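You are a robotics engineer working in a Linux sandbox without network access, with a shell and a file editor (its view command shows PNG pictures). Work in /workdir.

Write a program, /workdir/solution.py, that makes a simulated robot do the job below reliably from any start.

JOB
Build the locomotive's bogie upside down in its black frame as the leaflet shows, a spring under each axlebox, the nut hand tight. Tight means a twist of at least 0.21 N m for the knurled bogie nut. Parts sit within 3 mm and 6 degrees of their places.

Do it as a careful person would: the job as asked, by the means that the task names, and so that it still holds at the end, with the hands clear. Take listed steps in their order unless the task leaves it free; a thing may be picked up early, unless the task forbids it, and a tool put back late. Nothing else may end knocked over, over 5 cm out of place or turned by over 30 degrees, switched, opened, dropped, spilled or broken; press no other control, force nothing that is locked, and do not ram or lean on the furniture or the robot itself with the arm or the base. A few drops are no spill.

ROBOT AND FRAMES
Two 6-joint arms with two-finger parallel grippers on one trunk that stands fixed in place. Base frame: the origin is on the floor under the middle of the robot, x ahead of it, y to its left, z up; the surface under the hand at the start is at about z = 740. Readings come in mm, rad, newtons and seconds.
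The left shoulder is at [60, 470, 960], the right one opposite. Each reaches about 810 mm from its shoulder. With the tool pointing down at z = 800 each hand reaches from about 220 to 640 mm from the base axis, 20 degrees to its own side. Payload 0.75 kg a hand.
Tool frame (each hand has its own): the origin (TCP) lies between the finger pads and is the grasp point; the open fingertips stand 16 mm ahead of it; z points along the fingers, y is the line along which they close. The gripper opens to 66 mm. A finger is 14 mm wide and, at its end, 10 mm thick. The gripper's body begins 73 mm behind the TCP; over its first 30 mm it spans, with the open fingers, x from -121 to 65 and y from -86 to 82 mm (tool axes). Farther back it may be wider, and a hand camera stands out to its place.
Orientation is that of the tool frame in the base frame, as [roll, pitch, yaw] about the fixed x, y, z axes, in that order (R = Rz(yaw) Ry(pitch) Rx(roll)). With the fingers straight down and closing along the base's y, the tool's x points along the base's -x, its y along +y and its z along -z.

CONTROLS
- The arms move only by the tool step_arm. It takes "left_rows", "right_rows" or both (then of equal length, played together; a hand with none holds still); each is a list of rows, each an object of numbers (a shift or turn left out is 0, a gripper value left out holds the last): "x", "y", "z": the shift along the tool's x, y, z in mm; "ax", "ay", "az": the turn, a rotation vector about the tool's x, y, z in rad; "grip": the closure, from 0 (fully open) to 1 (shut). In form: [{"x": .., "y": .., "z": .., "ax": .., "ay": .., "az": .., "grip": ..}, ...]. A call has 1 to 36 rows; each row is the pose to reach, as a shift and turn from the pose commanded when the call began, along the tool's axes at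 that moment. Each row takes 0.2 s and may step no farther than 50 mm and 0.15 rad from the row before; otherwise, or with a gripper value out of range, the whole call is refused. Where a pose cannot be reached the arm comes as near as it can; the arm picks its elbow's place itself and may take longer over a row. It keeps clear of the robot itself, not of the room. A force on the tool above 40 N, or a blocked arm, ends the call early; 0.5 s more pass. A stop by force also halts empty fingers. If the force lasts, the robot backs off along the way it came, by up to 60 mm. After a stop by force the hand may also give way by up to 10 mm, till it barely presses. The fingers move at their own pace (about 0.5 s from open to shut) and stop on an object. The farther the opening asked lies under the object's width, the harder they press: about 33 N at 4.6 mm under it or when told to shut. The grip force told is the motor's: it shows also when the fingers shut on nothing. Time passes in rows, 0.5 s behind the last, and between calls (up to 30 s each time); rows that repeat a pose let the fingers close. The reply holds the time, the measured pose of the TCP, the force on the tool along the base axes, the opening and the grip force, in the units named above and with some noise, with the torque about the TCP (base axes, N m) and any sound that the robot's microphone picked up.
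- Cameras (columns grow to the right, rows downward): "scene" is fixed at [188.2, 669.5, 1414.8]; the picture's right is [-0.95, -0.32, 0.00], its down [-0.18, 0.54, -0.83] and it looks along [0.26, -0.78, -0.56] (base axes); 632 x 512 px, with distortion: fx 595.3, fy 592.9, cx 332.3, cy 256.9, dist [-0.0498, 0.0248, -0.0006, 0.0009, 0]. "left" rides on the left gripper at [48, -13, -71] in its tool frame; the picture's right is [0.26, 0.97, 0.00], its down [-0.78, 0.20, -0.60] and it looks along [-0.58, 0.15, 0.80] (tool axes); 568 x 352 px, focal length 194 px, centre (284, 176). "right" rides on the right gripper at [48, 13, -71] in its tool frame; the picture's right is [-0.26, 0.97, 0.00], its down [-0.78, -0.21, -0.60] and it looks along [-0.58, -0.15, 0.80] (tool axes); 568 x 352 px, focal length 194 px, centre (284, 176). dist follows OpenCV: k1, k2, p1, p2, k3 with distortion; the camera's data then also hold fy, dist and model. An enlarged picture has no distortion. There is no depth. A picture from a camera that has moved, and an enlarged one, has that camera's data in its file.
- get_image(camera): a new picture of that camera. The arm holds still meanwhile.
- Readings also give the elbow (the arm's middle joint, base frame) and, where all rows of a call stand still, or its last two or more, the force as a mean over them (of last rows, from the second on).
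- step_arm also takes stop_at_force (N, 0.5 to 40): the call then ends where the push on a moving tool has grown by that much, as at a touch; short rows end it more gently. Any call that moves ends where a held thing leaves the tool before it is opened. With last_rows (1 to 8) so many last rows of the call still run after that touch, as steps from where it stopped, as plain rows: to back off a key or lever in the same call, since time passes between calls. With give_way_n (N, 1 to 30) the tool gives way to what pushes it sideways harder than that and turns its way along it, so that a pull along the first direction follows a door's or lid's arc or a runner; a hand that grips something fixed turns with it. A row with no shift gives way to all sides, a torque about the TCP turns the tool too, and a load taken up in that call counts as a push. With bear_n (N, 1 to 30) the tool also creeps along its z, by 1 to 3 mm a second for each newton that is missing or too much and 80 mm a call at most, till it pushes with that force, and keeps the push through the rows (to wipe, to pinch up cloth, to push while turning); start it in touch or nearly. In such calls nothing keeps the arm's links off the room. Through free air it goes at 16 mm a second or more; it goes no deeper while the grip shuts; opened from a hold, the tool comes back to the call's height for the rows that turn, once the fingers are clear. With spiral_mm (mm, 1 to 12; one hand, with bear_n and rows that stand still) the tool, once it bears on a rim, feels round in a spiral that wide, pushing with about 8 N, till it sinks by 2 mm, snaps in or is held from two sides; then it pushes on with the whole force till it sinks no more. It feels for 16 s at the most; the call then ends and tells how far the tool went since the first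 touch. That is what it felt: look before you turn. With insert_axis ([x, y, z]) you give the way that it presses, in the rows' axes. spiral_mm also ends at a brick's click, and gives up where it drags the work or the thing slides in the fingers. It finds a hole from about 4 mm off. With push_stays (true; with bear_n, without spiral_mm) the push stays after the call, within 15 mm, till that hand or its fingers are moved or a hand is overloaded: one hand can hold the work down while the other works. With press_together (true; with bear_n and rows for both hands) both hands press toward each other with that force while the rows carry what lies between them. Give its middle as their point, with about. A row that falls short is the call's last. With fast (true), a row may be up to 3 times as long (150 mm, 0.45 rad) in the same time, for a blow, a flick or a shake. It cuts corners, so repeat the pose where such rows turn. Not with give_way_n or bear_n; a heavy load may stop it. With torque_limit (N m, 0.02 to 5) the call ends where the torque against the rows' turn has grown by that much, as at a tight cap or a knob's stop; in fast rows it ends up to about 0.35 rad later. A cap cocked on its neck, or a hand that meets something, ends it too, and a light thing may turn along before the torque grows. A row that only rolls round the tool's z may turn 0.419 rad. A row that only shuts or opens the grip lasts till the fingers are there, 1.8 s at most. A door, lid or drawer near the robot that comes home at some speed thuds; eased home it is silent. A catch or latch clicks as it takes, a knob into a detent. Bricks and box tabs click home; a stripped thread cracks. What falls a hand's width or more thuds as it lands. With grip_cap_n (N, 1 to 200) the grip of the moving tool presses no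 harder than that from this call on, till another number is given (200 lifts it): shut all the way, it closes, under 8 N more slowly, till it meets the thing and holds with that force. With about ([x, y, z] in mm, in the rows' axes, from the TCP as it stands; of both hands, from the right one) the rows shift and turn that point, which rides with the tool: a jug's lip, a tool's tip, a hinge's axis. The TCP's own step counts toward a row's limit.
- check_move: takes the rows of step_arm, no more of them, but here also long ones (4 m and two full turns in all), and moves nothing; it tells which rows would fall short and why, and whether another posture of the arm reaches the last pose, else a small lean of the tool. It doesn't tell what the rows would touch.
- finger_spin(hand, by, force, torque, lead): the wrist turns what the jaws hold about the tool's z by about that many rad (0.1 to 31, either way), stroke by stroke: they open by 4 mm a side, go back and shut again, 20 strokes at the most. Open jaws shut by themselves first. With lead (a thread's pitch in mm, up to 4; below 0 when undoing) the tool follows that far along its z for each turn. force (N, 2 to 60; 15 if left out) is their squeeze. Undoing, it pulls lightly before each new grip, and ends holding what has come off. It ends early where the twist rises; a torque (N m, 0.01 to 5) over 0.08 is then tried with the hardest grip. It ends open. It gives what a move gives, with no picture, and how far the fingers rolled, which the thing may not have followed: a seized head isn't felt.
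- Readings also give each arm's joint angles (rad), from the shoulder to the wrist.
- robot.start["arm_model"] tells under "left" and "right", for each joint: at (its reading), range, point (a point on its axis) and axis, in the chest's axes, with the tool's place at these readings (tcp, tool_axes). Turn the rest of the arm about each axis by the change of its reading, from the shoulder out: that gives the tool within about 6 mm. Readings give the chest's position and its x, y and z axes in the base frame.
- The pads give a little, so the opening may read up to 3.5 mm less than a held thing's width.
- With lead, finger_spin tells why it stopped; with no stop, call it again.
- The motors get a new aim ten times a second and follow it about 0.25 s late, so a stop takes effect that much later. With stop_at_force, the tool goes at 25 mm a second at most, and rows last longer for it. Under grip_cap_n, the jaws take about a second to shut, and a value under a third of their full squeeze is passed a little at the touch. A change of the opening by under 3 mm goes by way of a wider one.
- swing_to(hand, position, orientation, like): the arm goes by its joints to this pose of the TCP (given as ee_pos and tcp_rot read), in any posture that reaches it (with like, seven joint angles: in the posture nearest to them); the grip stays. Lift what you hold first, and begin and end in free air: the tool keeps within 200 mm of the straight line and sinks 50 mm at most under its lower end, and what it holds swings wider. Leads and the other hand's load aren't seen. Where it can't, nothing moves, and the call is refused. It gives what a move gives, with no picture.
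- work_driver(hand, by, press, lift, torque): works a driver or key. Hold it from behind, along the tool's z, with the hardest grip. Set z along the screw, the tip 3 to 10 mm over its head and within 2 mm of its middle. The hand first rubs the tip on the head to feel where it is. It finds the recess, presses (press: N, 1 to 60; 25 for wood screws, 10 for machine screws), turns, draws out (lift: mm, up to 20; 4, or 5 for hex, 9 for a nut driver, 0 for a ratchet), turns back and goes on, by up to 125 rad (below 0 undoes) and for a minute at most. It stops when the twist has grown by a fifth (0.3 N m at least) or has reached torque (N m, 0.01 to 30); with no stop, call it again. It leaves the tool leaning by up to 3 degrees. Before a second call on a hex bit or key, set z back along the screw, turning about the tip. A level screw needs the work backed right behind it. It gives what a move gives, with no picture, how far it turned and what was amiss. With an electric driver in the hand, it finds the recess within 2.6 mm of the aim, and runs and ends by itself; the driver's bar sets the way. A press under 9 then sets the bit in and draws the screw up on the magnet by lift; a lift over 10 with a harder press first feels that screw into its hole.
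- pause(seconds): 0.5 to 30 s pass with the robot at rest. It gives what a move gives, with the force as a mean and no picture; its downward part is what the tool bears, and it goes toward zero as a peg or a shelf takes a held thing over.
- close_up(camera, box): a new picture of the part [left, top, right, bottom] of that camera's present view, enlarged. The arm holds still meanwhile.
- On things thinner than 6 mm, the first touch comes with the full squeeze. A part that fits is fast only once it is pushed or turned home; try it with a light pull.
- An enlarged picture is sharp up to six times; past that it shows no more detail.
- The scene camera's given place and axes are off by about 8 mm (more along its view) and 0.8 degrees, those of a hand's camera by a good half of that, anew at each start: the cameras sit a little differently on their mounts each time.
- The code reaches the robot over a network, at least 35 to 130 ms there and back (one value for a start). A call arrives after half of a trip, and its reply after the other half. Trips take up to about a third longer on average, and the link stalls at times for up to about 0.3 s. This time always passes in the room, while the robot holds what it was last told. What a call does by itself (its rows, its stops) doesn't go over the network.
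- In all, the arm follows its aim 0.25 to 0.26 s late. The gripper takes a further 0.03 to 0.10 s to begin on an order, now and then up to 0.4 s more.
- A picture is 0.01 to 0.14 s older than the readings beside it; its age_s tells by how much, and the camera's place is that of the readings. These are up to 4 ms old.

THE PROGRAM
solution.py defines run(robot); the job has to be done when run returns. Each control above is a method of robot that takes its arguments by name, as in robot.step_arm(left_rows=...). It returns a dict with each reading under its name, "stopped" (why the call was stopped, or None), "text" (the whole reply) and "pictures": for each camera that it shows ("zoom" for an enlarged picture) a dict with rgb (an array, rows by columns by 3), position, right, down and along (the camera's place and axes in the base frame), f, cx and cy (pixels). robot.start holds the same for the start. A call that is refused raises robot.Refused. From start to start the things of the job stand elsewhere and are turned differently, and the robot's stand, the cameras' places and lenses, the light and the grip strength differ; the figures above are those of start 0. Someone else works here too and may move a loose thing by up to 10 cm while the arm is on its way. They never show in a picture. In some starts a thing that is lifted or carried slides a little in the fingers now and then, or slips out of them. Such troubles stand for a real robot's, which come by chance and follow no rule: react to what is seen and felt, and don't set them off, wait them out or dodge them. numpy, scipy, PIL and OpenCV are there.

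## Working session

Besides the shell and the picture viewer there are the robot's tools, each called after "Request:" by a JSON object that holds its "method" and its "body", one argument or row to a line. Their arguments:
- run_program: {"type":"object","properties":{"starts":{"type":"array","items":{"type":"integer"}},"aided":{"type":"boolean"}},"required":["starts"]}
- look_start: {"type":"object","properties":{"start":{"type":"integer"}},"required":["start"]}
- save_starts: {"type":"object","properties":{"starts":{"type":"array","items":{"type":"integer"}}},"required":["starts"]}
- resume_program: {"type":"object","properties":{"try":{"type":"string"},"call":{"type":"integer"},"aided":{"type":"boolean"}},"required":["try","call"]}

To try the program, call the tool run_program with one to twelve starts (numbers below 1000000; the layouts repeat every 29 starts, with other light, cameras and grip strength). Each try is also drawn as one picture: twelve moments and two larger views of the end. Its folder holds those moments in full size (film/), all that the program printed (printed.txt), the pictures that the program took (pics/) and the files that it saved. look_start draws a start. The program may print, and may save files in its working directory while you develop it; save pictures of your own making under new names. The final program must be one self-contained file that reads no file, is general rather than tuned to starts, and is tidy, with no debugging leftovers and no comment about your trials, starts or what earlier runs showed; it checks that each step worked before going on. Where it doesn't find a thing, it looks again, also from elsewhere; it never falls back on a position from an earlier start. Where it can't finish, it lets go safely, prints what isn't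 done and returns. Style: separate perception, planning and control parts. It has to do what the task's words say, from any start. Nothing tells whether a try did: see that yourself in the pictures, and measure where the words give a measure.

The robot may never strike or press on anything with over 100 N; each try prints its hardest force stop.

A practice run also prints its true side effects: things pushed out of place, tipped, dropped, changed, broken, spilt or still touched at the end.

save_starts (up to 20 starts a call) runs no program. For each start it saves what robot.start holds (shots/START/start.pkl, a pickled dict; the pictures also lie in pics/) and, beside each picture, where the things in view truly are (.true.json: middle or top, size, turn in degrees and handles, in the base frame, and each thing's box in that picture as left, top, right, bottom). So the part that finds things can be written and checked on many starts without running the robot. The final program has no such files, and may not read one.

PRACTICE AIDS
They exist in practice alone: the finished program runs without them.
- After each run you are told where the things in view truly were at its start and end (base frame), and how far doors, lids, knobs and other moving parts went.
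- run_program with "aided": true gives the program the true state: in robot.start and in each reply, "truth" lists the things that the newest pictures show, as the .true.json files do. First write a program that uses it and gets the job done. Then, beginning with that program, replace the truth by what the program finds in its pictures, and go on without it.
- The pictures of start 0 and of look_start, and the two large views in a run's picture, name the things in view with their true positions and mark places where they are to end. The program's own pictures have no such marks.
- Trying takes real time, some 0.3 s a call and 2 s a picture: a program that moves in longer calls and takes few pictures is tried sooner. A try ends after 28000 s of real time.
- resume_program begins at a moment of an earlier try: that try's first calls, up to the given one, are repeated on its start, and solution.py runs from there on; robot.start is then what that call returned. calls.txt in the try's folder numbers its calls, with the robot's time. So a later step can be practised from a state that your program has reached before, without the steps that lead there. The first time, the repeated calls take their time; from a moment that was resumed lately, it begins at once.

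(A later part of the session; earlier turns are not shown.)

```bash
cd /workdir && wc -l src/*.py && ls runs | tail -15
```

```text
   237 src/a_geom.py
   190 src/b_shapes.py
   236 src/c_vision.py
   101 src/d_calib.py
   361 src/d_scene.py
   194 src/d_stock.py
   136 src/d_stray.py
   104 src/e_kin.py
   184 src/f_room.py
   556 src/f_task.py
   267 src/g_arm.py
   282 src/h_eyes.py
   510 src/i_job.py
  3358 total
054_start28
055_start46
055_start49
055_start50
055_start51
055_start53
055_start54
055_start55
055_start56
055_start57
056_start51
057_start51
058_start51
059_start51
060_start51
```

```bash
cd /workdir && cat src/g_arm.py
```

```text
# ======================================================================================
# Control: one arm, its gripper and its camera
# ======================================================================================

ROW_TIME, MOST_ROWS = 0.2, 36
CLEAR_PIXEL = (284, 80)
BRISK, CARRYING, STEADY, GENTLE = 170.0, 130.0, 70.0, 25.0
PLAY = vec(2.2, 13.0, 5.5, 2.5, 3.0, 3.3) / 1000
DROOP = vec(0, 0.08, 0.02, 0, 0, 0) / 1000
LOAD_DROOP, LOAD_PLAY = vec(0, 7, 1, 9, 16, 0) / 1e6, vec(0, 3.3, 0.5, 1.7, 3, 0) / 1e6
DRAG, FORCE_LIMIT = vec(0, -13.0, 24.0, 0, 0, 0), 38.0
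LEAST_TURN = vec(1.0, 1.5, 3.0, 5.0, 1.5, 6.0) / 1000


class Trouble(Exception):
    """A step did not go as planned."""


class Stopped(Trouble):
    """A move was cut short."""


def camera_pose(picture):
    axes = np.array([picture["right"], picture["down"], picture["along"]]).T
    return pose(picture["position"], Rotation.from_matrix(axes).as_matrix())


class Arm:
    """Moves one tool through true poses, making up for the joints' offsets and friction."""

    def __init__(self, robot, side):
        self.robot, self.side = robot, side
        start = robot.start
        self.chain = Chain(vec(*start["chest position"]) + start["arm_model"][side]["point"][1])
        self.offsets, self.trim = np.zeros(6), np.zeros(6)
        self.take(start)
        self.aim = self.chain.tool(self.read)
        self.nominal_mount = inverse(self.aim) @ camera_pose(start["pictures"][side])
        self.mount = self.nominal_mount
        self.sag, self.heading, self.load = vec(0, 0.033, 0.008, 0, 0, 0), np.zeros(6), 0.0
        self.picture_size = vec(*start["pictures"][side]["rgb"].shape[1::-1])
        self.lens = {key: start["pictures"][side][key] for key in ("f", "cx", "cy")}

    def take(self, reply):
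        axes = Rotation.from_euler("xyz", reply[self.side + "_tcp_rot"]).as_matrix()
        self.read = self.chain.joints(pose(reply[self.side + "_ee_pos"], axes))
        self.gap = reply[self.side + "_finger_gap"]
        self.reply = reply

    @property
    def tool(self):
        return self.chain.tool(self.read + self.trim + self.offsets)

    @property
    def overloaded(self):
        return overload(self.read, self.load) > 0.15

    @property
    def flipped(self):
        """Whether the wrist is bent the other way than the chain reckons with."""
        return self.reply[self.side + "_joint angles"][5] < 0

    def stalls_on(self, tools):
        """Tells whether the shoulder would have to lift more than it can on the way through the poses."""
        path = self.chain.joints(np.array([self.tool] + list(tools)))
        return np.maximum(-np.diff(path[:, 1]), 0) @ (overload(path[1:], self.load) > 0.15) > 0.01

    # ---- moving ----

    def play_rows(self, aims, grip=None, **options):
        """Send the aims, in as many calls as it takes."""
        for first in range(0, len(aims), MOST_ROWS):
            batch, back, rows = aims[first:first + MOST_ROWS], inverse(self.aim), []
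            for aim in batch:
                step = back @ aim
                rows.append(dict(zip(("x", "y", "z", "ax", "ay", "az"), map(float, np.r_[step[:3, 3], turn_of(step)]))))
                if grip is not None:
                    rows[-1]["grip"] = float(grip)
            try:
                self.take(self.robot.step_arm(**{self.side + "_rows": rows}, **options))
            except self.robot.Refused as refusal:
                raise Stopped(f"a move was refused: {refusal}") from None
            self.aim = batch[-1]
            log("      rows", STATE["calls"], self.side, len(rows), "STOP" if self.reply["stopped"] else "", self.tool[:3, 3], self.gap)  # DEV
            short = [key for key in self.reply if "out of reach" in key]
            if self.reply["stopped"] or short:
                self.aim = self.chain.tool(self.read)
                raise Stopped(self.reply["stopped"] or short[0])

    def lead(self, q):
        """How far each joint's aim has to lie beyond its angle, against weight and friction."""
        lift = self.chain.rates(q)[2]
        return self.sag + (DROOP + self.load * LOAD_DROOP) * lift + self.heading * (PLAY + self.load * LOAD_PLAY * np.abs(lift))

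    def drive(self, way, trust):
        """Take the joints through the angles, each with its lead.

        A joint that has next to no way to go keeps its aim. Trust is the weight that the lag
        seen at the end gets in the estimate of the sag.
        """
        aim, last, moved, aims = self.chain.joints(self.aim), self.read.copy(), np.zeros(6, bool), [self.aim]
        for index, q in enumerate(way):
            ahead = way[min(index + 2, len(way) - 1)] - last
            going = np.abs(ahead) > LEAST_TURN
            self.heading[going], last[going] = np.sign(ahead)[going], q[going]
            moved |= going
            aim = np.where(moved, q + self.lead(q), aim)
            aims += line(aims[-1], self.chain.tool(aim), 48, 0.145)
        self.play_rows(aims[1:])
        note_lag(self, aim, moved, trust, way)  # DEV
        self.sag += trust * moved * (aim - self.read - self.lead(self.read))

    def bear(self, load):
        """Take up or hand over a weight (N) without moving."""
        aim, change = self.chain.joints(self.aim), (load - self.load) * LOAD_DROOP * self.chain.rates(self.read)[2]
        self.load = load
        if np.abs(change).max() > 0.002:
            self.play_rows([self.chain.tool(aim + share * change) for share in (0.5, 1)])

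    def follow(self, tools, speed=STEADY, trust=0.8):
        """Go through the poses, easing in and out, and slowing at corners and where the joints' drag
        would be read as a blow."""
        path = np.vstack([self.read, self.chain.joints(np.array(tools)) - self.trim - self.offsets])
        here = [self.chain.tool(q) for q in path]
        steps = np.array([difference(b, a) for a, b in zip(here, here[1:])])
        lengths, angles = np.linalg.norm(steps[:, :3], axis=1), np.linalg.norm(steps[:, 3:], axis=1)
        bends = np.r_[0, np.linalg.norm(np.diff(steps[:, :3] / np.maximum(lengths, 3)[:, None], axis=0), axis=1)]
        drag = np.abs(np.diff(path, axis=0) @ DRAG) * leverage(path[1:]) * (1 + 0.1 * self.load)
        spare = np.maximum(FORCE_LIMIT - false_force(path[1:], self.load), 5)
        times = np.max([lengths / speed, angles / min(0.6, speed / 200), drag / spare], 0)
        clock = np.cumsum(np.r_[0, times + bends * speed / 600 + 1e-6])
        count = math.ceil(clock[-1] / ROW_TIME)
        moments = np.arange(1, count + 1) / count * clock[-1]
        moments = np.r_[moments[0] / 8, moments[:-1], moments[-1] - moments[0] / 4, moments[-1]]
        self.drive(np.array([np.interp(moments, clock, column) for column in path.T]).T, trust)

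    def go_straight(self, goal, speed=STEADY, trust=0.8):
        self.follow([self.chain.within_reach(tool) for tool in line(self.tool, goal)], speed, trust)

    def creep(self, shift, trust=0.45):
        """Shift the tool by a few millimetres with three joints only, so that the others stay stuck."""
        rates = self.chain.rates(self.read)
        choices = [([0, 2, 4], 1), ([0, 2, 3], 1)] if self.overloaded else [([0, 1, 4], 1), ([0, 1, 3], 1), ([0, 1, 2], 0.3)]
        used = max(choices, key=lambda choice: abs(np.linalg.det(rates[:, choice[0]])) * choice[1])[0]
        rates, step = rates[:, used], np.zeros(6)
        step[used] = np.linalg.solve(rates.T @ rates + 100 * np.eye(3), rates.T @ shift)
        count = max(2, math.ceil(norm(shift) / GENTLE / ROW_TIME))
        self.drive([self.read + step * k / count for k in range(1, count + 1)], trust)

    def ease(self, point, aside=0.7, above=0.9, stride=4.0, rounds=10):
        """Creep to the point, to within so much aside and above, or till something bars the way down.

        Tells how far above the point the tool has ended.
        """
        stalls = 0
        for _ in range(rounds):
            start, sag = self.tool[:3, 3], self.sag.copy()
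            way = point - start
            if norm(way[:2]) < aside and -2 * above < -way[2] < above or stalls == 2:
                break
            way[2] = np.clip(way[2], -stride, stride) if not -2 * above < -way[2] < above else 0
            self.creep(way)
            barred = way[2] < -0.8 and start[2] - self.tool[2, 3] < -0.25 * way[2]
            stalls = stalls + 1 if barred else 0
            if barred and way[2] < -2:
                self.sag = sag
            log("    ease", way, point - self.tool[:3, 3], self.reply[self.side + "_force"], stalls)  # DEV
        return self.tool[2, 3] - point[2]

    def heave(self, height):
        """Creep straight up, pulling the harder the longer the tool stays down."""
        goal, aim = self.tool[:3, 3] + height * EZ, self.chain.joints(self.aim)
        self.heading[1:3] = -0.6 if self.overloaded else -1, -1
        aim[1:3] = (self.read + self.lead(self.read))[1:3]
        self.play_rows([self.chain.tool(aim)] * 2)
        for _ in range(10):
            way = goal - self.tool[:3, 3]
            if way[2] < 2:
                return
            self.creep(np.clip(way, -5, 5), trust=0.9)
            log("    heave", goal - self.tool[:3, 3], self.reply[self.side + "_force"])  # DEV
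        raise Trouble("the part does not come up")

    def pull(self, shift):
        """Draw what the fingers hold along the table, the harder the farther it stays behind; returns the way made."""
        start, asked = self.tool, shift.copy()
        with contextlib.suppress(Stopped):
            for _ in range(5):
                self.go_straight(shifted(start, asked), GENTLE / 2, trust=0)
                short = shift - (self.tool - start)[:3, 3] * (1, 1, 0)
                log("    pull", asked, short, self.reply[self.side + "_force"], self.gap)  # DEV
                if norm(short) < 4:
                    break
                asked += short * min(0.9, 14 / norm(short))
        self.relax()
        return (self.tool - start)[:3, 3] * (1, 1, 0)

    def shove(self, direction, distance):
        """Push ever harder along the direction, till the tool has gone so far."""
        start = self.tool[:3, 3]
        for _ in range(10):
            if (self.tool[:3, 3] - start) @ direction < distance:
                self.play_rows([shifted(self.aim, 2 * direction)])
                log("  SHOVED", (self.tool[:3, 3] - start) @ direction, self.tool[:3, 3] - start, self.reply[self.side + "_force"])  # DEV
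        self.relax()

    def relax(self):
        """Stop pressing on anything."""
        self.heading[:] = 0
        self.play_rows(line(self.aim, self.chain.tool(self.read + self.lead(self.read)), 10))

    def roll(self, angle, step=0.4, **options):
        """Turn the last joint alone."""
        count = 1 + int(abs(angle) / step)
        self.play_rows([self.aim @ pose(rotation=rot_z(angle * k / count)) for k in range(1, count + 1)], **options)

    def unflip(self):
        """Rise, and swing the wrist back into its usual posture."""
        with contextlib.suppress(Stopped):
            self.play_rows(line(self.aim, raised(self.aim, max(TABLE + 220 - self.aim[2, 3], 0)), 20))
        tool = self.chain.within_reach(pose(self.tool[:3, 3], pointing(self.chain.bearing(self.tool[:3, 3]))))
        try:
            self.take(self.robot.swing_to(hand=self.side, position=tool[:3, 3].tolist(), like=self.robot.start[self.side + "_joint angles"],
                                          orientation=Rotation.from_matrix(tool[:3, :3]).as_euler("xyz").tolist()))
        except self.robot.Refused as refusal:
            raise Stopped(f"a swing was refused: {refusal}") from None
        self.aim = self.chain.tool(self.read) if self.reply["stopped"] else tool

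    def open_to(self, gap):
        self.play_rows([self.aim] * 2, grip=np.clip(1 - gap / OPENING, 0, 1))

    # ---- looking ----

    def camera_at(self, tool):
        return tool @ self.mount

    def facing(self, target, axes, distance, pixel=CLEAR_PIXEL):
        """The tool pose with these axes whose camera has the target at that pixel and distance."""
        ray = unit(vec(pixel[0] - self.lens["cx"], pixel[1] - self.lens["cy"], self.lens["f"]))
        return pose(target - axes @ apply(self.mount, distance * ray), axes)

    def look(self, around=None, magnification=6.0):
        """A picture; if points are given, enlarged to hold them, by magnification at the most."""
        if around is None:
            picture = self.robot.get_image(camera=self.side)["pictures"][self.side]
        else:
            local = apply(inverse(self.camera_at(self.tool)), np.atleast_2d(around))
            pixels = vec(self.lens["cx"], self.lens["cy"]) + self.lens["f"] * local[:, :2] / np.maximum(local[:, 2:], 20)
            pixels = np.clip(pixels, 0, self.picture_size)
            half = self.picture_size / 2 * np.clip((np.ptp(pixels, axis=0) / self.picture_size).max(), 1 / magnification, 1)
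            middle = np.clip((pixels.min(0) + pixels.max(0)) / 2, half, self.picture_size - half)
            box = [float(v) for v in np.r_[middle - half, middle + half]]
            picture = self.robot.close_up(camera=self.side, box=box)["pictures"]["zoom"]
        shown = self.chain.joints(camera_pose(picture) @ inverse(self.nominal_mount))
        self.trim = shown - self.read
        view = View(picture, None)
        view.joints, view.gap, view.side = shown, self.gap, self.side
        self.orient(view)
        keep_view(view, picture)  # DEV
        return view

    def orient(self, view):
        """Give the view its camera's pose and the fingers that screen it, by the present calibration."""
        view.tool = self.chain.tool(view.joints + self.offsets)
        view.camera = self.camera_at(view.tool)
        view.screens = [(fingers(round(view.gap)), view.tool, 0.8)]
```

```bash
cd /workdir && cat src/i_job.py
```

```text
# ======================================================================================
# Control: the job
# ======================================================================================

STROKE, MOST_ATTEMPTS = 2.6, 18
RUNNING_TWIST, HARD_TWIST, PROOF_TWIST = 0.18, 0.38, (0.22, 0.26)
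SEATED = {SPRING: 0.4, AXLEBOX: 0.42, WHEEL_SET: 0.45, KEEP_PLATE: 0.55, WASHER: 0.6, NUT: 0.6}
MOST_TILT = {SPRING: 6.0, AXLEBOX: 6.0, WHEEL_SET: 1.3, KEEP_PLATE: 3.0, WASHER: 6.0}
FEELING_ROUND = [(0, 0), (0, 0), (1.5, 0), (-1.5, 0), (0, 1.5), (0, -1.5)]


class Job(Bench):
    """Builds the bogie step by step, looking before and after each."""

    def __init__(self, robot):
        super().__init__(robot)
        self.seats, self.planner, self.setbacks = seats_in_order(), None, 0

    def empty_seats(self):
        return [seat for seat in self.seats if not seat.part]

    def build(self):
        """Work on the first empty seat till none is left, or till one has taken too many attempts."""
        if not self.planner:
            self.get_to_know()
            self.planner = Planner(self.stock, self.left, self.right)
        upset = False
        while self.empty_seats():
            seat = self.empty_seats()[0]
            if not seat.attempts: checkpoint(self)  # DEV
            seat.attempts += 1
            if seat.attempts > MOST_ATTEMPTS:
                raise Trouble(f"the {seat.kind.name} could not be fitted")
            try:
                if upset:
                    self.recover()
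                upset = False
                self.work_on(seat)
            except Trouble as trouble:
                log("TROUBLE", trouble)  # DEV
                if seat.attempts < 6: checkpoint(self, "trouble")  # DEV
                upset = True

    def work_on(self, seat):
        """Make one move that brings a part to the seat or nearer to it."""
        move = self.choose(seat)
        if not move:
            log("DEAD END", seat.kind.name)  # DEV
            seat.attempts += MOST_ATTEMPTS // 3
            self.stock.parts = [part for part in self.stock.parts if part.seat or part.kind is not seat.kind]
            return
        log("PLAN", move.part.kind.name, move.arm.side, "seat" if move.seat else "table", "askew" * move.askew, move.start[:3, 3], move.goal[:3, 3], "cost %.2f" % move.cost, "lean", np.degrees(lean_of(np.array([move.pick, move.goal @ move.grasp]))), move.width, move.opening, move.release, inverse(move.grasp)[:3, 3], "t", move.arm.reply["time_s"], "cpu", cpu())  # DEV
        if move.part.kind in (FRAME, PARTS_BOARD):
            return self.drag(move)
        if move.part.seat:
            log("UNDO")  # DEV
            move.part.seat.part = move.part.seat = None
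        astray = self.stock.in_frame(move.part)
        if move.seat and seat.kind in LARGE and not self.preview(move):
            return
        try:
            if not self.pick_up(move):
                return
            if move.seat:
                self.insert(move)
            else:
                self.put_down(move)
        except Stopped:
            self.planner.mishaps.append(move.goal @ move.grasp if self.move else move.pick)
            raise
        if astray and move.part.kind is WHEEL_SET:
            for under in self.stock.of(AXLEBOX):
                if under.seat and norm((under.middle - move.start[:3, 3])[:2]) < 75:
                    self.inspect(self.right, under, under.seat)

    def choose(self, seat):
        """The next move for the seat, or None; what is needed for it and not known is searched for."""
        stock = self.stock
        if FRAME in stock.missing() or not any(part.kind is seat.kind for part in stock.loose()):
            self.search(lambda: {FRAME, seat.kind} & set(stock.missing()), None)
        return None if FRAME in stock.missing() else self.planner.next_move(seat)

    # ---- taking ----

    def lose(self, part):
        """Forget the part's place, and search for it from there."""
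        log("LOST", part.kind.name, part.middle)  # DEV
        self.stock.parts.remove(part)
        self.search(lambda: part.kind in self.stock.missing(), part.middle)

    def sight(self, arm, part):
        """Look at the part from where the hand is; tells whether it is there."""
        view = arm.look(part.surroundings)
        fit = self.stock.refit(part, view)
        log("  sight", fit.score, fit.flat, fit.pose[:3, 3], fit.pose[:3, 3] - part.middle, truth_near(part, self))  # DEV
        note_fit(view, part.kind, fit)  # DEV
        change = difference(aligned(part.kind, fit.pose, part.pose), part.pose)
        unmoved = norm(change[:3]) < 4 and norm(change[3:]) < rad(10) and not part.misses
        seen = fit.score > SURE[part.kind] - 0.07 or unmoved and fit.score > SEATED[part.kind]
        if seen:
            part.pose = fit.pose
        return seen

    def take_hold(self, move):
        """Go down on the part and close the fingers; tells whether they hold it, and backs off if not."""
        arm = move.arm
        arm.open_to(move.opening)
        arm.follow([arm.chain.within_reach(tool) for tool in
                    line(arm.tool, backed(move.pick, APPROACH)) + line(backed(move.pick, APPROACH), backed(move.pick, 9))])
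        above = arm.ease(move.pick[:3, 3], aside=0.9, stride=5.0)
        if above < 5:
            arm.open_to(0)
        log("  grip", above, arm.gap, move.width, difference(arm.tool, move.pick) * np.r_[1, 1, 1, 57, 57, 57])  # DEV
        if above < 5 and move.is_held():
            return True
        self.planner.mishaps.append(move.pick)
        arm.open_to(move.opening)
        arm.go_straight(backed(arm.tool, APPROACH))
        return False

    def drag(self, move):
        """Draw the frame or the board a little aside, and see where it has come to lie."""
        arm, kind, shift = move.arm, move.part.kind, (move.goal - move.start)[:3, 3]
        arm.open_to(move.opening + 12)
        self.travel(arm, arm.chain.within_reach(hover_over(kind, move.pick)))
        if kind is FRAME and not self.sight_frame(arm):
            return self.find_frame(arm)
        move.start = move.part.pose
        if not self.take_hold(move):
            return
        made = arm.pull(shift)
        log("  DRAGGED", kind.name, shift, made)  # DEV
        self.planner.dragged[kind] = self.planner.dragged[kind] + made
        self.stock.relocate(kind, shifted(move.start, made))
        arm.open_to(move.opening)
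        arm.go_straight(raised(backed(arm.tool, APPROACH), 24), 50)
        if kind is FRAME:
            self.find_frame(arm)
        else:
            self.sight_board(arm)

    def pick_up(self, move):
        """Take the part as planned; tells whether that could be done."""
        arm, part, kind = move.arm, move.part, move.part.kind
        arm.open_to(min(OPENING, move.opening + 12))
        self.travel(arm, arm.chain.within_reach(hover_over(kind, move.pick)))
        if not self.sight(arm, part):
            if not (self.face([arm], part.middle, 170, without=part) and self.sight(arm, part)):
                self.lose(part)
                return False
            self.travel(arm, arm.chain.within_reach(hover_over(kind, move.pick)))
        if not self.planner.adapt(move):
            return False
        if not self.take_hold(move):
            part.misses += 1
            if self.stock.ground.beyond_board(part.middle) < 30:
                self.sight_board(arm)
            if part.misses == 3:
                self.lose(part)
            return False
        off = inverse(move.start) @ arm.tool
        move.grasp = shifted(move.grasp, (off[:3, 3] - move.grasp[:3, 3]) @ move.grasp[:3, [0, 2]] @ move.grasp[:3, [0, 2]].T)
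        self.move, self.setbacks = move, 0
        try:
            arm.bear(kind.weight)
            if kind in LARGE:
                arm.heave(10)
            else:
                arm.go_straight(raised(arm.tool, 12), 40)
        except Trouble:
            self.planner.mishaps.append(move.pick)
            self.leave_here(move)
            return False
        return True

    def check_hold(self, move):
        """Look at the part in the hand and note how it is held."""
        arm, part = move.arm, move.part
        self.feel_hold(move)
        view = arm.look(part.box)
        fit = fit_held(part.kind, view, move.grasp)
        log("  held", fit.score, fit.count, difference(inverse(view.tool) @ fit.pose, inverse(move.grasp)) * np.r_[1, 1, 1, 57, 57, 57], truth_held(part, self, view, fit))  # DEV
        note_fit(view, part.kind, fit)  # DEV
        if fit.score > 0.4:
            part.pose, move.grasp = fit.pose, inverse(fit.pose) @ view.tool
        return view

    def let_go(self, move):
        arm = move.arm
        arm.bear(0.0)
        move.part.pose, self.move = arm.tool @ inverse(move.grasp), None
        arm.open_to(move.release)

    def leave_here(self, move):
        """Lower the part where the hand is, till something bears it, and let go."""
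        log("  LEAVE", move.part.kind.name)  # DEV
        arm, part = move.arm, move.part
        self.feel_hold(move)
        room, points = self.stock.room(part), apply(part.pose, part.kind.shape.vertices)
        height = (points[:, 2] - np.maximum(at(room.tops, points), room.ground.level(points))).min()
        with contextlib.suppress(Stopped):
            if height > 12:
                arm.go_straight(raised(arm.tool, 10 - height), 40)
            arm.ease(arm.tool[:3, 3] - 14 * EZ, aside=5.0)
        move.release, part.misses = move.opening, part.misses + 1
        self.let_go(move)
        arm.go_straight(backed(arm.tool, APPROACH), 50)

    def put_down(self, move):
        arm, part = move.arm, move.part
        self.travel(arm, raised(move.goal @ move.grasp, 25))
        if not move.askew:
            self.check_hold(move)
        goal = move.goal @ move.grasp
        goal = raised(goal, max(0.0, 0.8 - self.stock.room().height(goal[None], move.release)[0]))
        arm.go_straight(raised(goal, 9))
        arm.ease(goal[:3, 3], aside=3.0, above=0.7, stride=4.5)
        self.let_go(move)
        part.pose, part.misses = levelled(part.kind, part.pose), 0
        part.pose = raised(part.pose, -self.stock.ground.float_of(*part.body))
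        arm.go_straight(raised(backed(arm.tool, 10), 14), 50)

    # ---- fitting ----

    def find_frame(self, arm):
        """Look for the frame from higher up, and then from other sides."""
        stock, eyes = self.stock, []
        self.travel(arm, arm.chain.within_reach(raised(arm.tool, TABLE + 240 - arm.tool[2, 3])))
        for _ in range(4):
            view = arm.look()
            fit = stock.refit_frame([view])
            if fit.score < SURE[FRAME]:
                fit = stock.hunt_frame(view)
            log("  hunt", fit.score, fit.count, difference(fit.pose, stock.frame.pose) * np.r_[1, 1, 1, 57, 57, 57])  # DEV
            note_fit(view, FRAME, fit)  # DEV
            if fit.score > SURE[FRAME] and fit.count > 300:
                return stock.move_frame(fit.pose)
            eyes.append(view.eye)
            self.face([arm], stock.frame.middle, 330, shunned=eyes)
        raise Trouble("the frame was not found")

    def preview(self, move):
        """Measure the frame from where a large part, which may hide it, is to be held.

        Tells whether the move still suits the frame.
        """
        arm, before = move.arm, self.stock.frame.pose
        arm.open_to(move.width)
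        self.travel(arm, arm.chain.within_reach(raised(move.goal @ move.grasp, move.seat.clear + 9)))
        if not self.sight_frame(arm):
            self.find_frame(arm)
            return False
        move.goal = self.stock.frame.pose @ inverse(before) @ move.goal
        return norm(difference(self.stock.frame.pose, before) * TRAVEL_OF_RIM) < 15

    def follow_frame(self, move, *zoomed):
        """Look for the frame under the held part; tells whether it was seen without leaving the place.

        What shows past the keep plate, and at times past a wheel, only serves to confirm the preview.
        """
        arm, kind, frame = move.arm, move.part.kind, self.stock.frame
        if kind is not KEEP_PLATE and self.sight_frame(arm, *zoomed):
            return True
        if kind in SMALL:
            self.find_frame(arm)
            return False
        fit = self.stock.fit_bogie(frame.pose, [arm.look()], (7, 5, 3, 2))
        log("  frame?", fit.score, fit.count, difference(fit.pose, frame.pose) * np.r_[1, 1, 1, 57, 57, 57])  # DEV
        if fit.count > 60 and (fit.score < 0.38 or norm(difference(fit.pose, frame.pose)[:2]) > 6):
            self.planner.mishaps.append(move.goal @ move.grasp)
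            raise Trouble("the frame does not show where it was")
        return True

    def reach_frame(self, move):
        """Bring the part high over its seat; if the frame or the hold has changed much, plan the placing anew."""
        arm, stock, before, grasp = move.arm, self.stock, self.stock.frame.pose, move.grasp
        in_frame = inverse(before) @ move.goal
        self.travel(arm, arm.chain.within_reach(raised(move.goal @ move.grasp, move.seat.clear + 34 - move.seat.drop)))
        self.check_hold(move)
        self.follow_frame(move)
        slip = difference(inverse(move.grasp), inverse(grasp))
        if norm(difference(stock.frame.pose, before) * TRAVEL_OF_RIM) > 15 or norm(slip[:3]) > 2.5 or norm(slip[3:]) > rad(4):
            anew = self.planner.into_frame(move.part, move.start, move.seat, held=move)
            log("  anew", anew and anew.cost)  # DEV
            if not anew:
                raise Trouble(f"the {move.part.kind.name} needs another grasp")
            in_frame, move.release = inverse(stock.frame.pose) @ anew.goal, anew.release
        return raised(in_frame, -move.seat.drop)

    def line_up(self, move, in_frame):
        """Hold the part over its seat, by the pictures; returns the tool's pose with the part seated."""
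        arm, seat = move.arm, move.seat
        for _ in range(5):
            hover = arm.chain.within_reach(raised(self.stock.frame.pose @ in_frame @ move.grasp, seat.clear + 9))
            way = difference(hover, arm.tool)
            if norm(way[:2]) > 12 or norm(way[3:]) > rad(15):
                self.travel(arm, hover)
            else:
                arm.go_straight(hover)
            if self.follow_frame(move, self.check_hold(move)):
                goal = self.stock.frame.pose @ in_frame @ move.grasp
                off = difference(arm.tool, raised(goal, seat.clear + 9))
                if norm(off[:2]) < 4.5 and -4 < off[2] < 10 and norm(off[3:]) < rad(1.8):
                    return goal
        raise Trouble(f"the {move.part.kind.name} could not be lined up")

    def lower(self, arm, goal, seat):
        """Take the part down till it is to be let go, or till something bars the way."""
        point = goal[:3, 3]
        if arm.tool[2, 3] - point[2] > seat.entry + 16:
            arm.go_straight(raised(goal, seat.entry + 11), 40)
        arm.ease(point + (seat.entry + 3) * EZ, aside=0.5, above=1.5)
        height = max(seat.entry - 5.5, seat.drop)
        if arm.ease(point + height * EZ, aside=2.0, above=1.2, stride=4.5) > 2.5:
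            return
        while height > seat.drop + 8:
            height -= 7
            arm.go_straight(raised(goal, height), GENTLE, trust=0.2)
            if arm.tool[2, 3] - point[2] > height + 4.5:
                return
        arm.ease(point + (seat.drop + 0.3) * EZ, aside=2.5, stride=4.5)

    def insert(self, move):
        arm, part, seat = move.arm, move.part, move.seat
        in_frame = self.reach_frame(move)
        chaos(self, move)  # DEV
        for x, y in FEELING_ROUND:
            goal = shifted(self.line_up(move, in_frame), self.stock.frame.pose[:3, :3] @ (x, y, 0))
            self.lower(arm, goal, seat)
            if arm.tool[2, 3] - goal[2, 3] < seat.guided:
                log("  down", arm.tool[2, 3] - goal[2, 3])  # DEV
                break
            log("  BARRED", arm.tool[2, 3] - goal[2, 3])  # DEV
            arm.go_straight(raised(arm.tool, goal[2, 3] + seat.clear + 9 - arm.tool[2, 3]), 40)
        else:
            raise Trouble(f"the {part.kind.name} does not go in")
        if part.kind is NUT:
            checkpoint(self, "nut")  # DEV
            self.screw_on(move)
        self.let_go(move)
        arm.go_straight(raised(arm.tool, seat.clear + 12), 50)
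        if part.kind is not NUT:
            self.inspect(arm, part, seat)

    def press_home(self, wheel_set):
        """Press on the axle, in case an axlebox under it has stuck in its slot."""
        arm, tool = self.right, self.planner.pressing(wheel_set)
        if tool is not None:
            arm.open_to(0)
            self.travel(arm, raised(tool, 35))
            arm.go_straight(raised(tool, 14), 40)
            above = arm.ease(tool[:3, 3] - 2 * EZ, aside=1.5)
            log("  PRESSED", above, arm.reply["right_force"])  # DEV
            arm.go_straight(raised(tool, 35), 40)
            arm.open_to(45)

    def unhook(self, wheel_set):
        """Free a hub that hangs on an axlebox: take most of the slant out of the axle, and push it toward that hub."""
        move, uphill = self.planner.gripping(wheel_set), wheel_set.pose[:3, 2] * np.sign(wheel_set.pose[2, 2])
        if move:
            arm, hub = move.arm, pose(wheel_set.middle + 40 * uphill)
            arm.open_to(move.opening)
            self.travel(arm, arm.chain.within_reach(hover_over(WHEEL_SET, move.pick)))
            if self.take_hold(move):
                arm.bear(WHEEL_SET.weight)
                arm.go_straight(hub @ pose(rotation=turn(0.65 * uphill[2] * np.cross(EZ, uphill))) @ inverse(hub) @ arm.tool, GENTLE, trust=0)
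                log("  LEVELLED", arm.tool[:3, 3] - move.pick[:3, 3], np.degrees(difference(arm.tool, move.pick)[3:]), arm.reply["right_force"])  # DEV
                arm.shove(uphill * (1, 1, 0), 4.0)
                arm.bear(0.0)
                arm.open_to(move.opening)
                arm.go_straight(hover_over(WHEEL_SET, arm.tool), 50)
            arm.open_to(45)

    def inspect(self, arm, part, seat):
        """Look, from three sides if need be, whether the part sits in its seat; if not, it stays loose."""
        stock, eyes, fits = self.stock, [], []
        seat.part = part.seat = None
        arm.open_to(45)
        for look in range(6 if part.kind is WHEEL_SET else 3):
            if part.kind is WHEEL_SET and 0 < look < 4 and fits and fits[-1].score > SEATED[WHEEL_SET]:
                part.pose = fits[-1].pose
                (self.unhook if abs(part.pose[2, 2]) > math.sin(rad(5)) else self.press_home)(part)
                eyes, fits = [], []
            part.pose = stock.frame.pose @ seat.pose
            self.face([arm], part.middle, 150 if part.kind in SMALL else 200, without=part, shunned=eyes)
            if not self.sight_frame(arm):
                self.find_frame(arm)
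                continue
            part.pose = stock.frame.pose @ seat.pose
            view = arm.look(part.box)
            fit = stock.fit_seated(part, view)
            off = difference(fit.pose, part.pose)
            log("  SEATED", part.kind.name, fit.score, fit.count, off * np.r_[1, 1, 1, 57, 57, 57], truth_near(part, self))  # DEV
            note_fit(view, part.kind, fit)  # DEV
            in_place = norm(off[:2]) < 3 and abs(off[2]) < 3.5 and abs(off[5]) < rad(6 if part.kind in SMALL else 3.5)
            if fit.score > SEATED[part.kind] and in_place and norm(off[3:5]) < rad(MOST_TILT[part.kind]):
                seat.part, part.seat = part, seat
                return
            eyes.append(view.eye)
            fits.append(fit)
        log("  UNSEATED")  # DEV
        best = max(fits, key=lambda fit: fit.score, default=None)
        if best and best.score > SEATED[part.kind]:
            part.pose = best.pose
        else:
            self.lose(part)

    # ---- the nut ----

    def twist(self, arm, angle, step, limit):
        """Turn the wrist on; tells whether the twist rose to the limit."""
        try:
            arm.roll(angle, step, torque_limit=limit)
        except Stopped as stop:
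            log("  stroke STOP", "torque" in str(stop), limit, arm.read[5], arm.reply[arm.side + "_torque"], arm.gap)  # DEV
            return "torque" in str(stop)
        log("  stroke", limit, arm.read[5], arm.reply[arm.side + "_torque"], arm.gap, arm.reply[arm.side + "_grip_force"])  # DEV
        return False

    def grip_anew(self, move):
        """Open, turn the wrist back, and close on the nut where it now shows; tells whether that is far down."""
        arm, nut = move.arm, move.part
        for _ in range(4):
            try:
                arm.open_to(max(move.release, move.width + 7))
                arm.roll(-STROKE - arm.read[5])
                fit = self.stock.fit_seated(nut, arm.look(nut.box))
                log("  nut", fit.score, fit.pose[:3, 3] - nut.middle, apply(inverse(self.stock.frame.pose), fit.pose[:3, 3]), truth_near(nut, self), nut_turn())  # DEV
                if fit.score > SEATED[NUT]:
                    nut.pose = pose(fit.pose[:3, 3], nut.pose[:3, :3])
                arm.ease(nut.middle + norm(move.grasp[:3, 3]) * EZ, aside=0.6, above=1.2)
                arm.open_to(0)
            except Stopped:
                continue
            if move.is_held():
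                return nut.middle[2] - self.stock.frame.middle[2] < move.seat.position[2] + 3
        self.stock.parts.remove(nut)
        raise Trouble("the nut is not on its stud")

    def screw_on(self, move):
        """Run the nut down with strokes of the wrist, pull it tight, and prove that with a new grip.

        From here on the nut is not a thing to be carried: it would take the whole bogie along.
        """
        arm, nut, seat = move.arm, move.part, move.seat
        proof = float(np.clip(0.0135 * arm.reply[arm.side + "_grip_force"], *PROOF_TWIST))
        self.feel_hold(move)
        self.move, move.grasp = None, pose(move.grasp[2, 3] * EZ, move.grasp[:3, :3])
        self.grip_anew(move)
        for stroke in range(20):
            met = self.twist(arm, STROKE - arm.read[5], 0.25, RUNNING_TWIST)
            if self.grip_anew(move) and met or stroke > 11:
                self.twist(arm, 1.05, 0.03, HARD_TWIST)
                if self.grip_anew(move) and self.twist(arm, 0.6, 0.03, proof):
                    seat.part, nut.seat = nut, seat
                    measure_tightness(self, move)  # DEV
                    return
                self.grip_anew(move)
        seat.attempts = MOST_ATTEMPTS
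        raise Trouble("the nut does not get tight")

    # ---- when things go wrong ----

    def free_hands(self):
        """Put down what is held, and draw back from the table; returns the part that has left the fingers, if any."""
        move = self.move
        if move and move.is_held():
            self.setbacks += 1
            if self.setbacks > 2:
                return self.leave_here(move)
            move.arm.go_straight(raised(move.arm.tool, 25), 40)
            self.move = self.planner.setting_aside(move)
            return self.put_down(self.move)
        for arm in (self.left, self.right):
            arm.bear(0.0)
            if arm.tool[2, 3] < TABLE + 150:
                arm.open_to(arm.gap + 8)
                arm.go_straight(raised(backed(arm.tool, 10), 20), 50)
        self.move = None
        return move and move.part

    def recover(self):
        lost = self.free_hands()
        if lost:
            self.lose(lost)

    def withdraw(self):
        """Leave the work with empty hands, and take them well away from it."""
        for _ in range(6):
            try:
                self.free_hands()
                for arm in (self.right, self.left):
                    self.park(arm)
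                return
            except Trouble as trouble:
                print("While withdrawing:", trouble)


def run(robot):
    job = Job(robot)
    try:
        job.build()
        print("The bogie is built and its nut is tight.")
    except (Trouble, robot.Refused) as trouble:
        print(f"Not done: {trouble}. Still to be fitted:", ", ".join(seat.kind.name for seat in job.empty_seats()))
        log("END", trouble)  # DEV
    finally:
        job.withdraw()
        log("FINISHED t", job.right.reply["time_s"], "cpu", cpu())  # DEV
```

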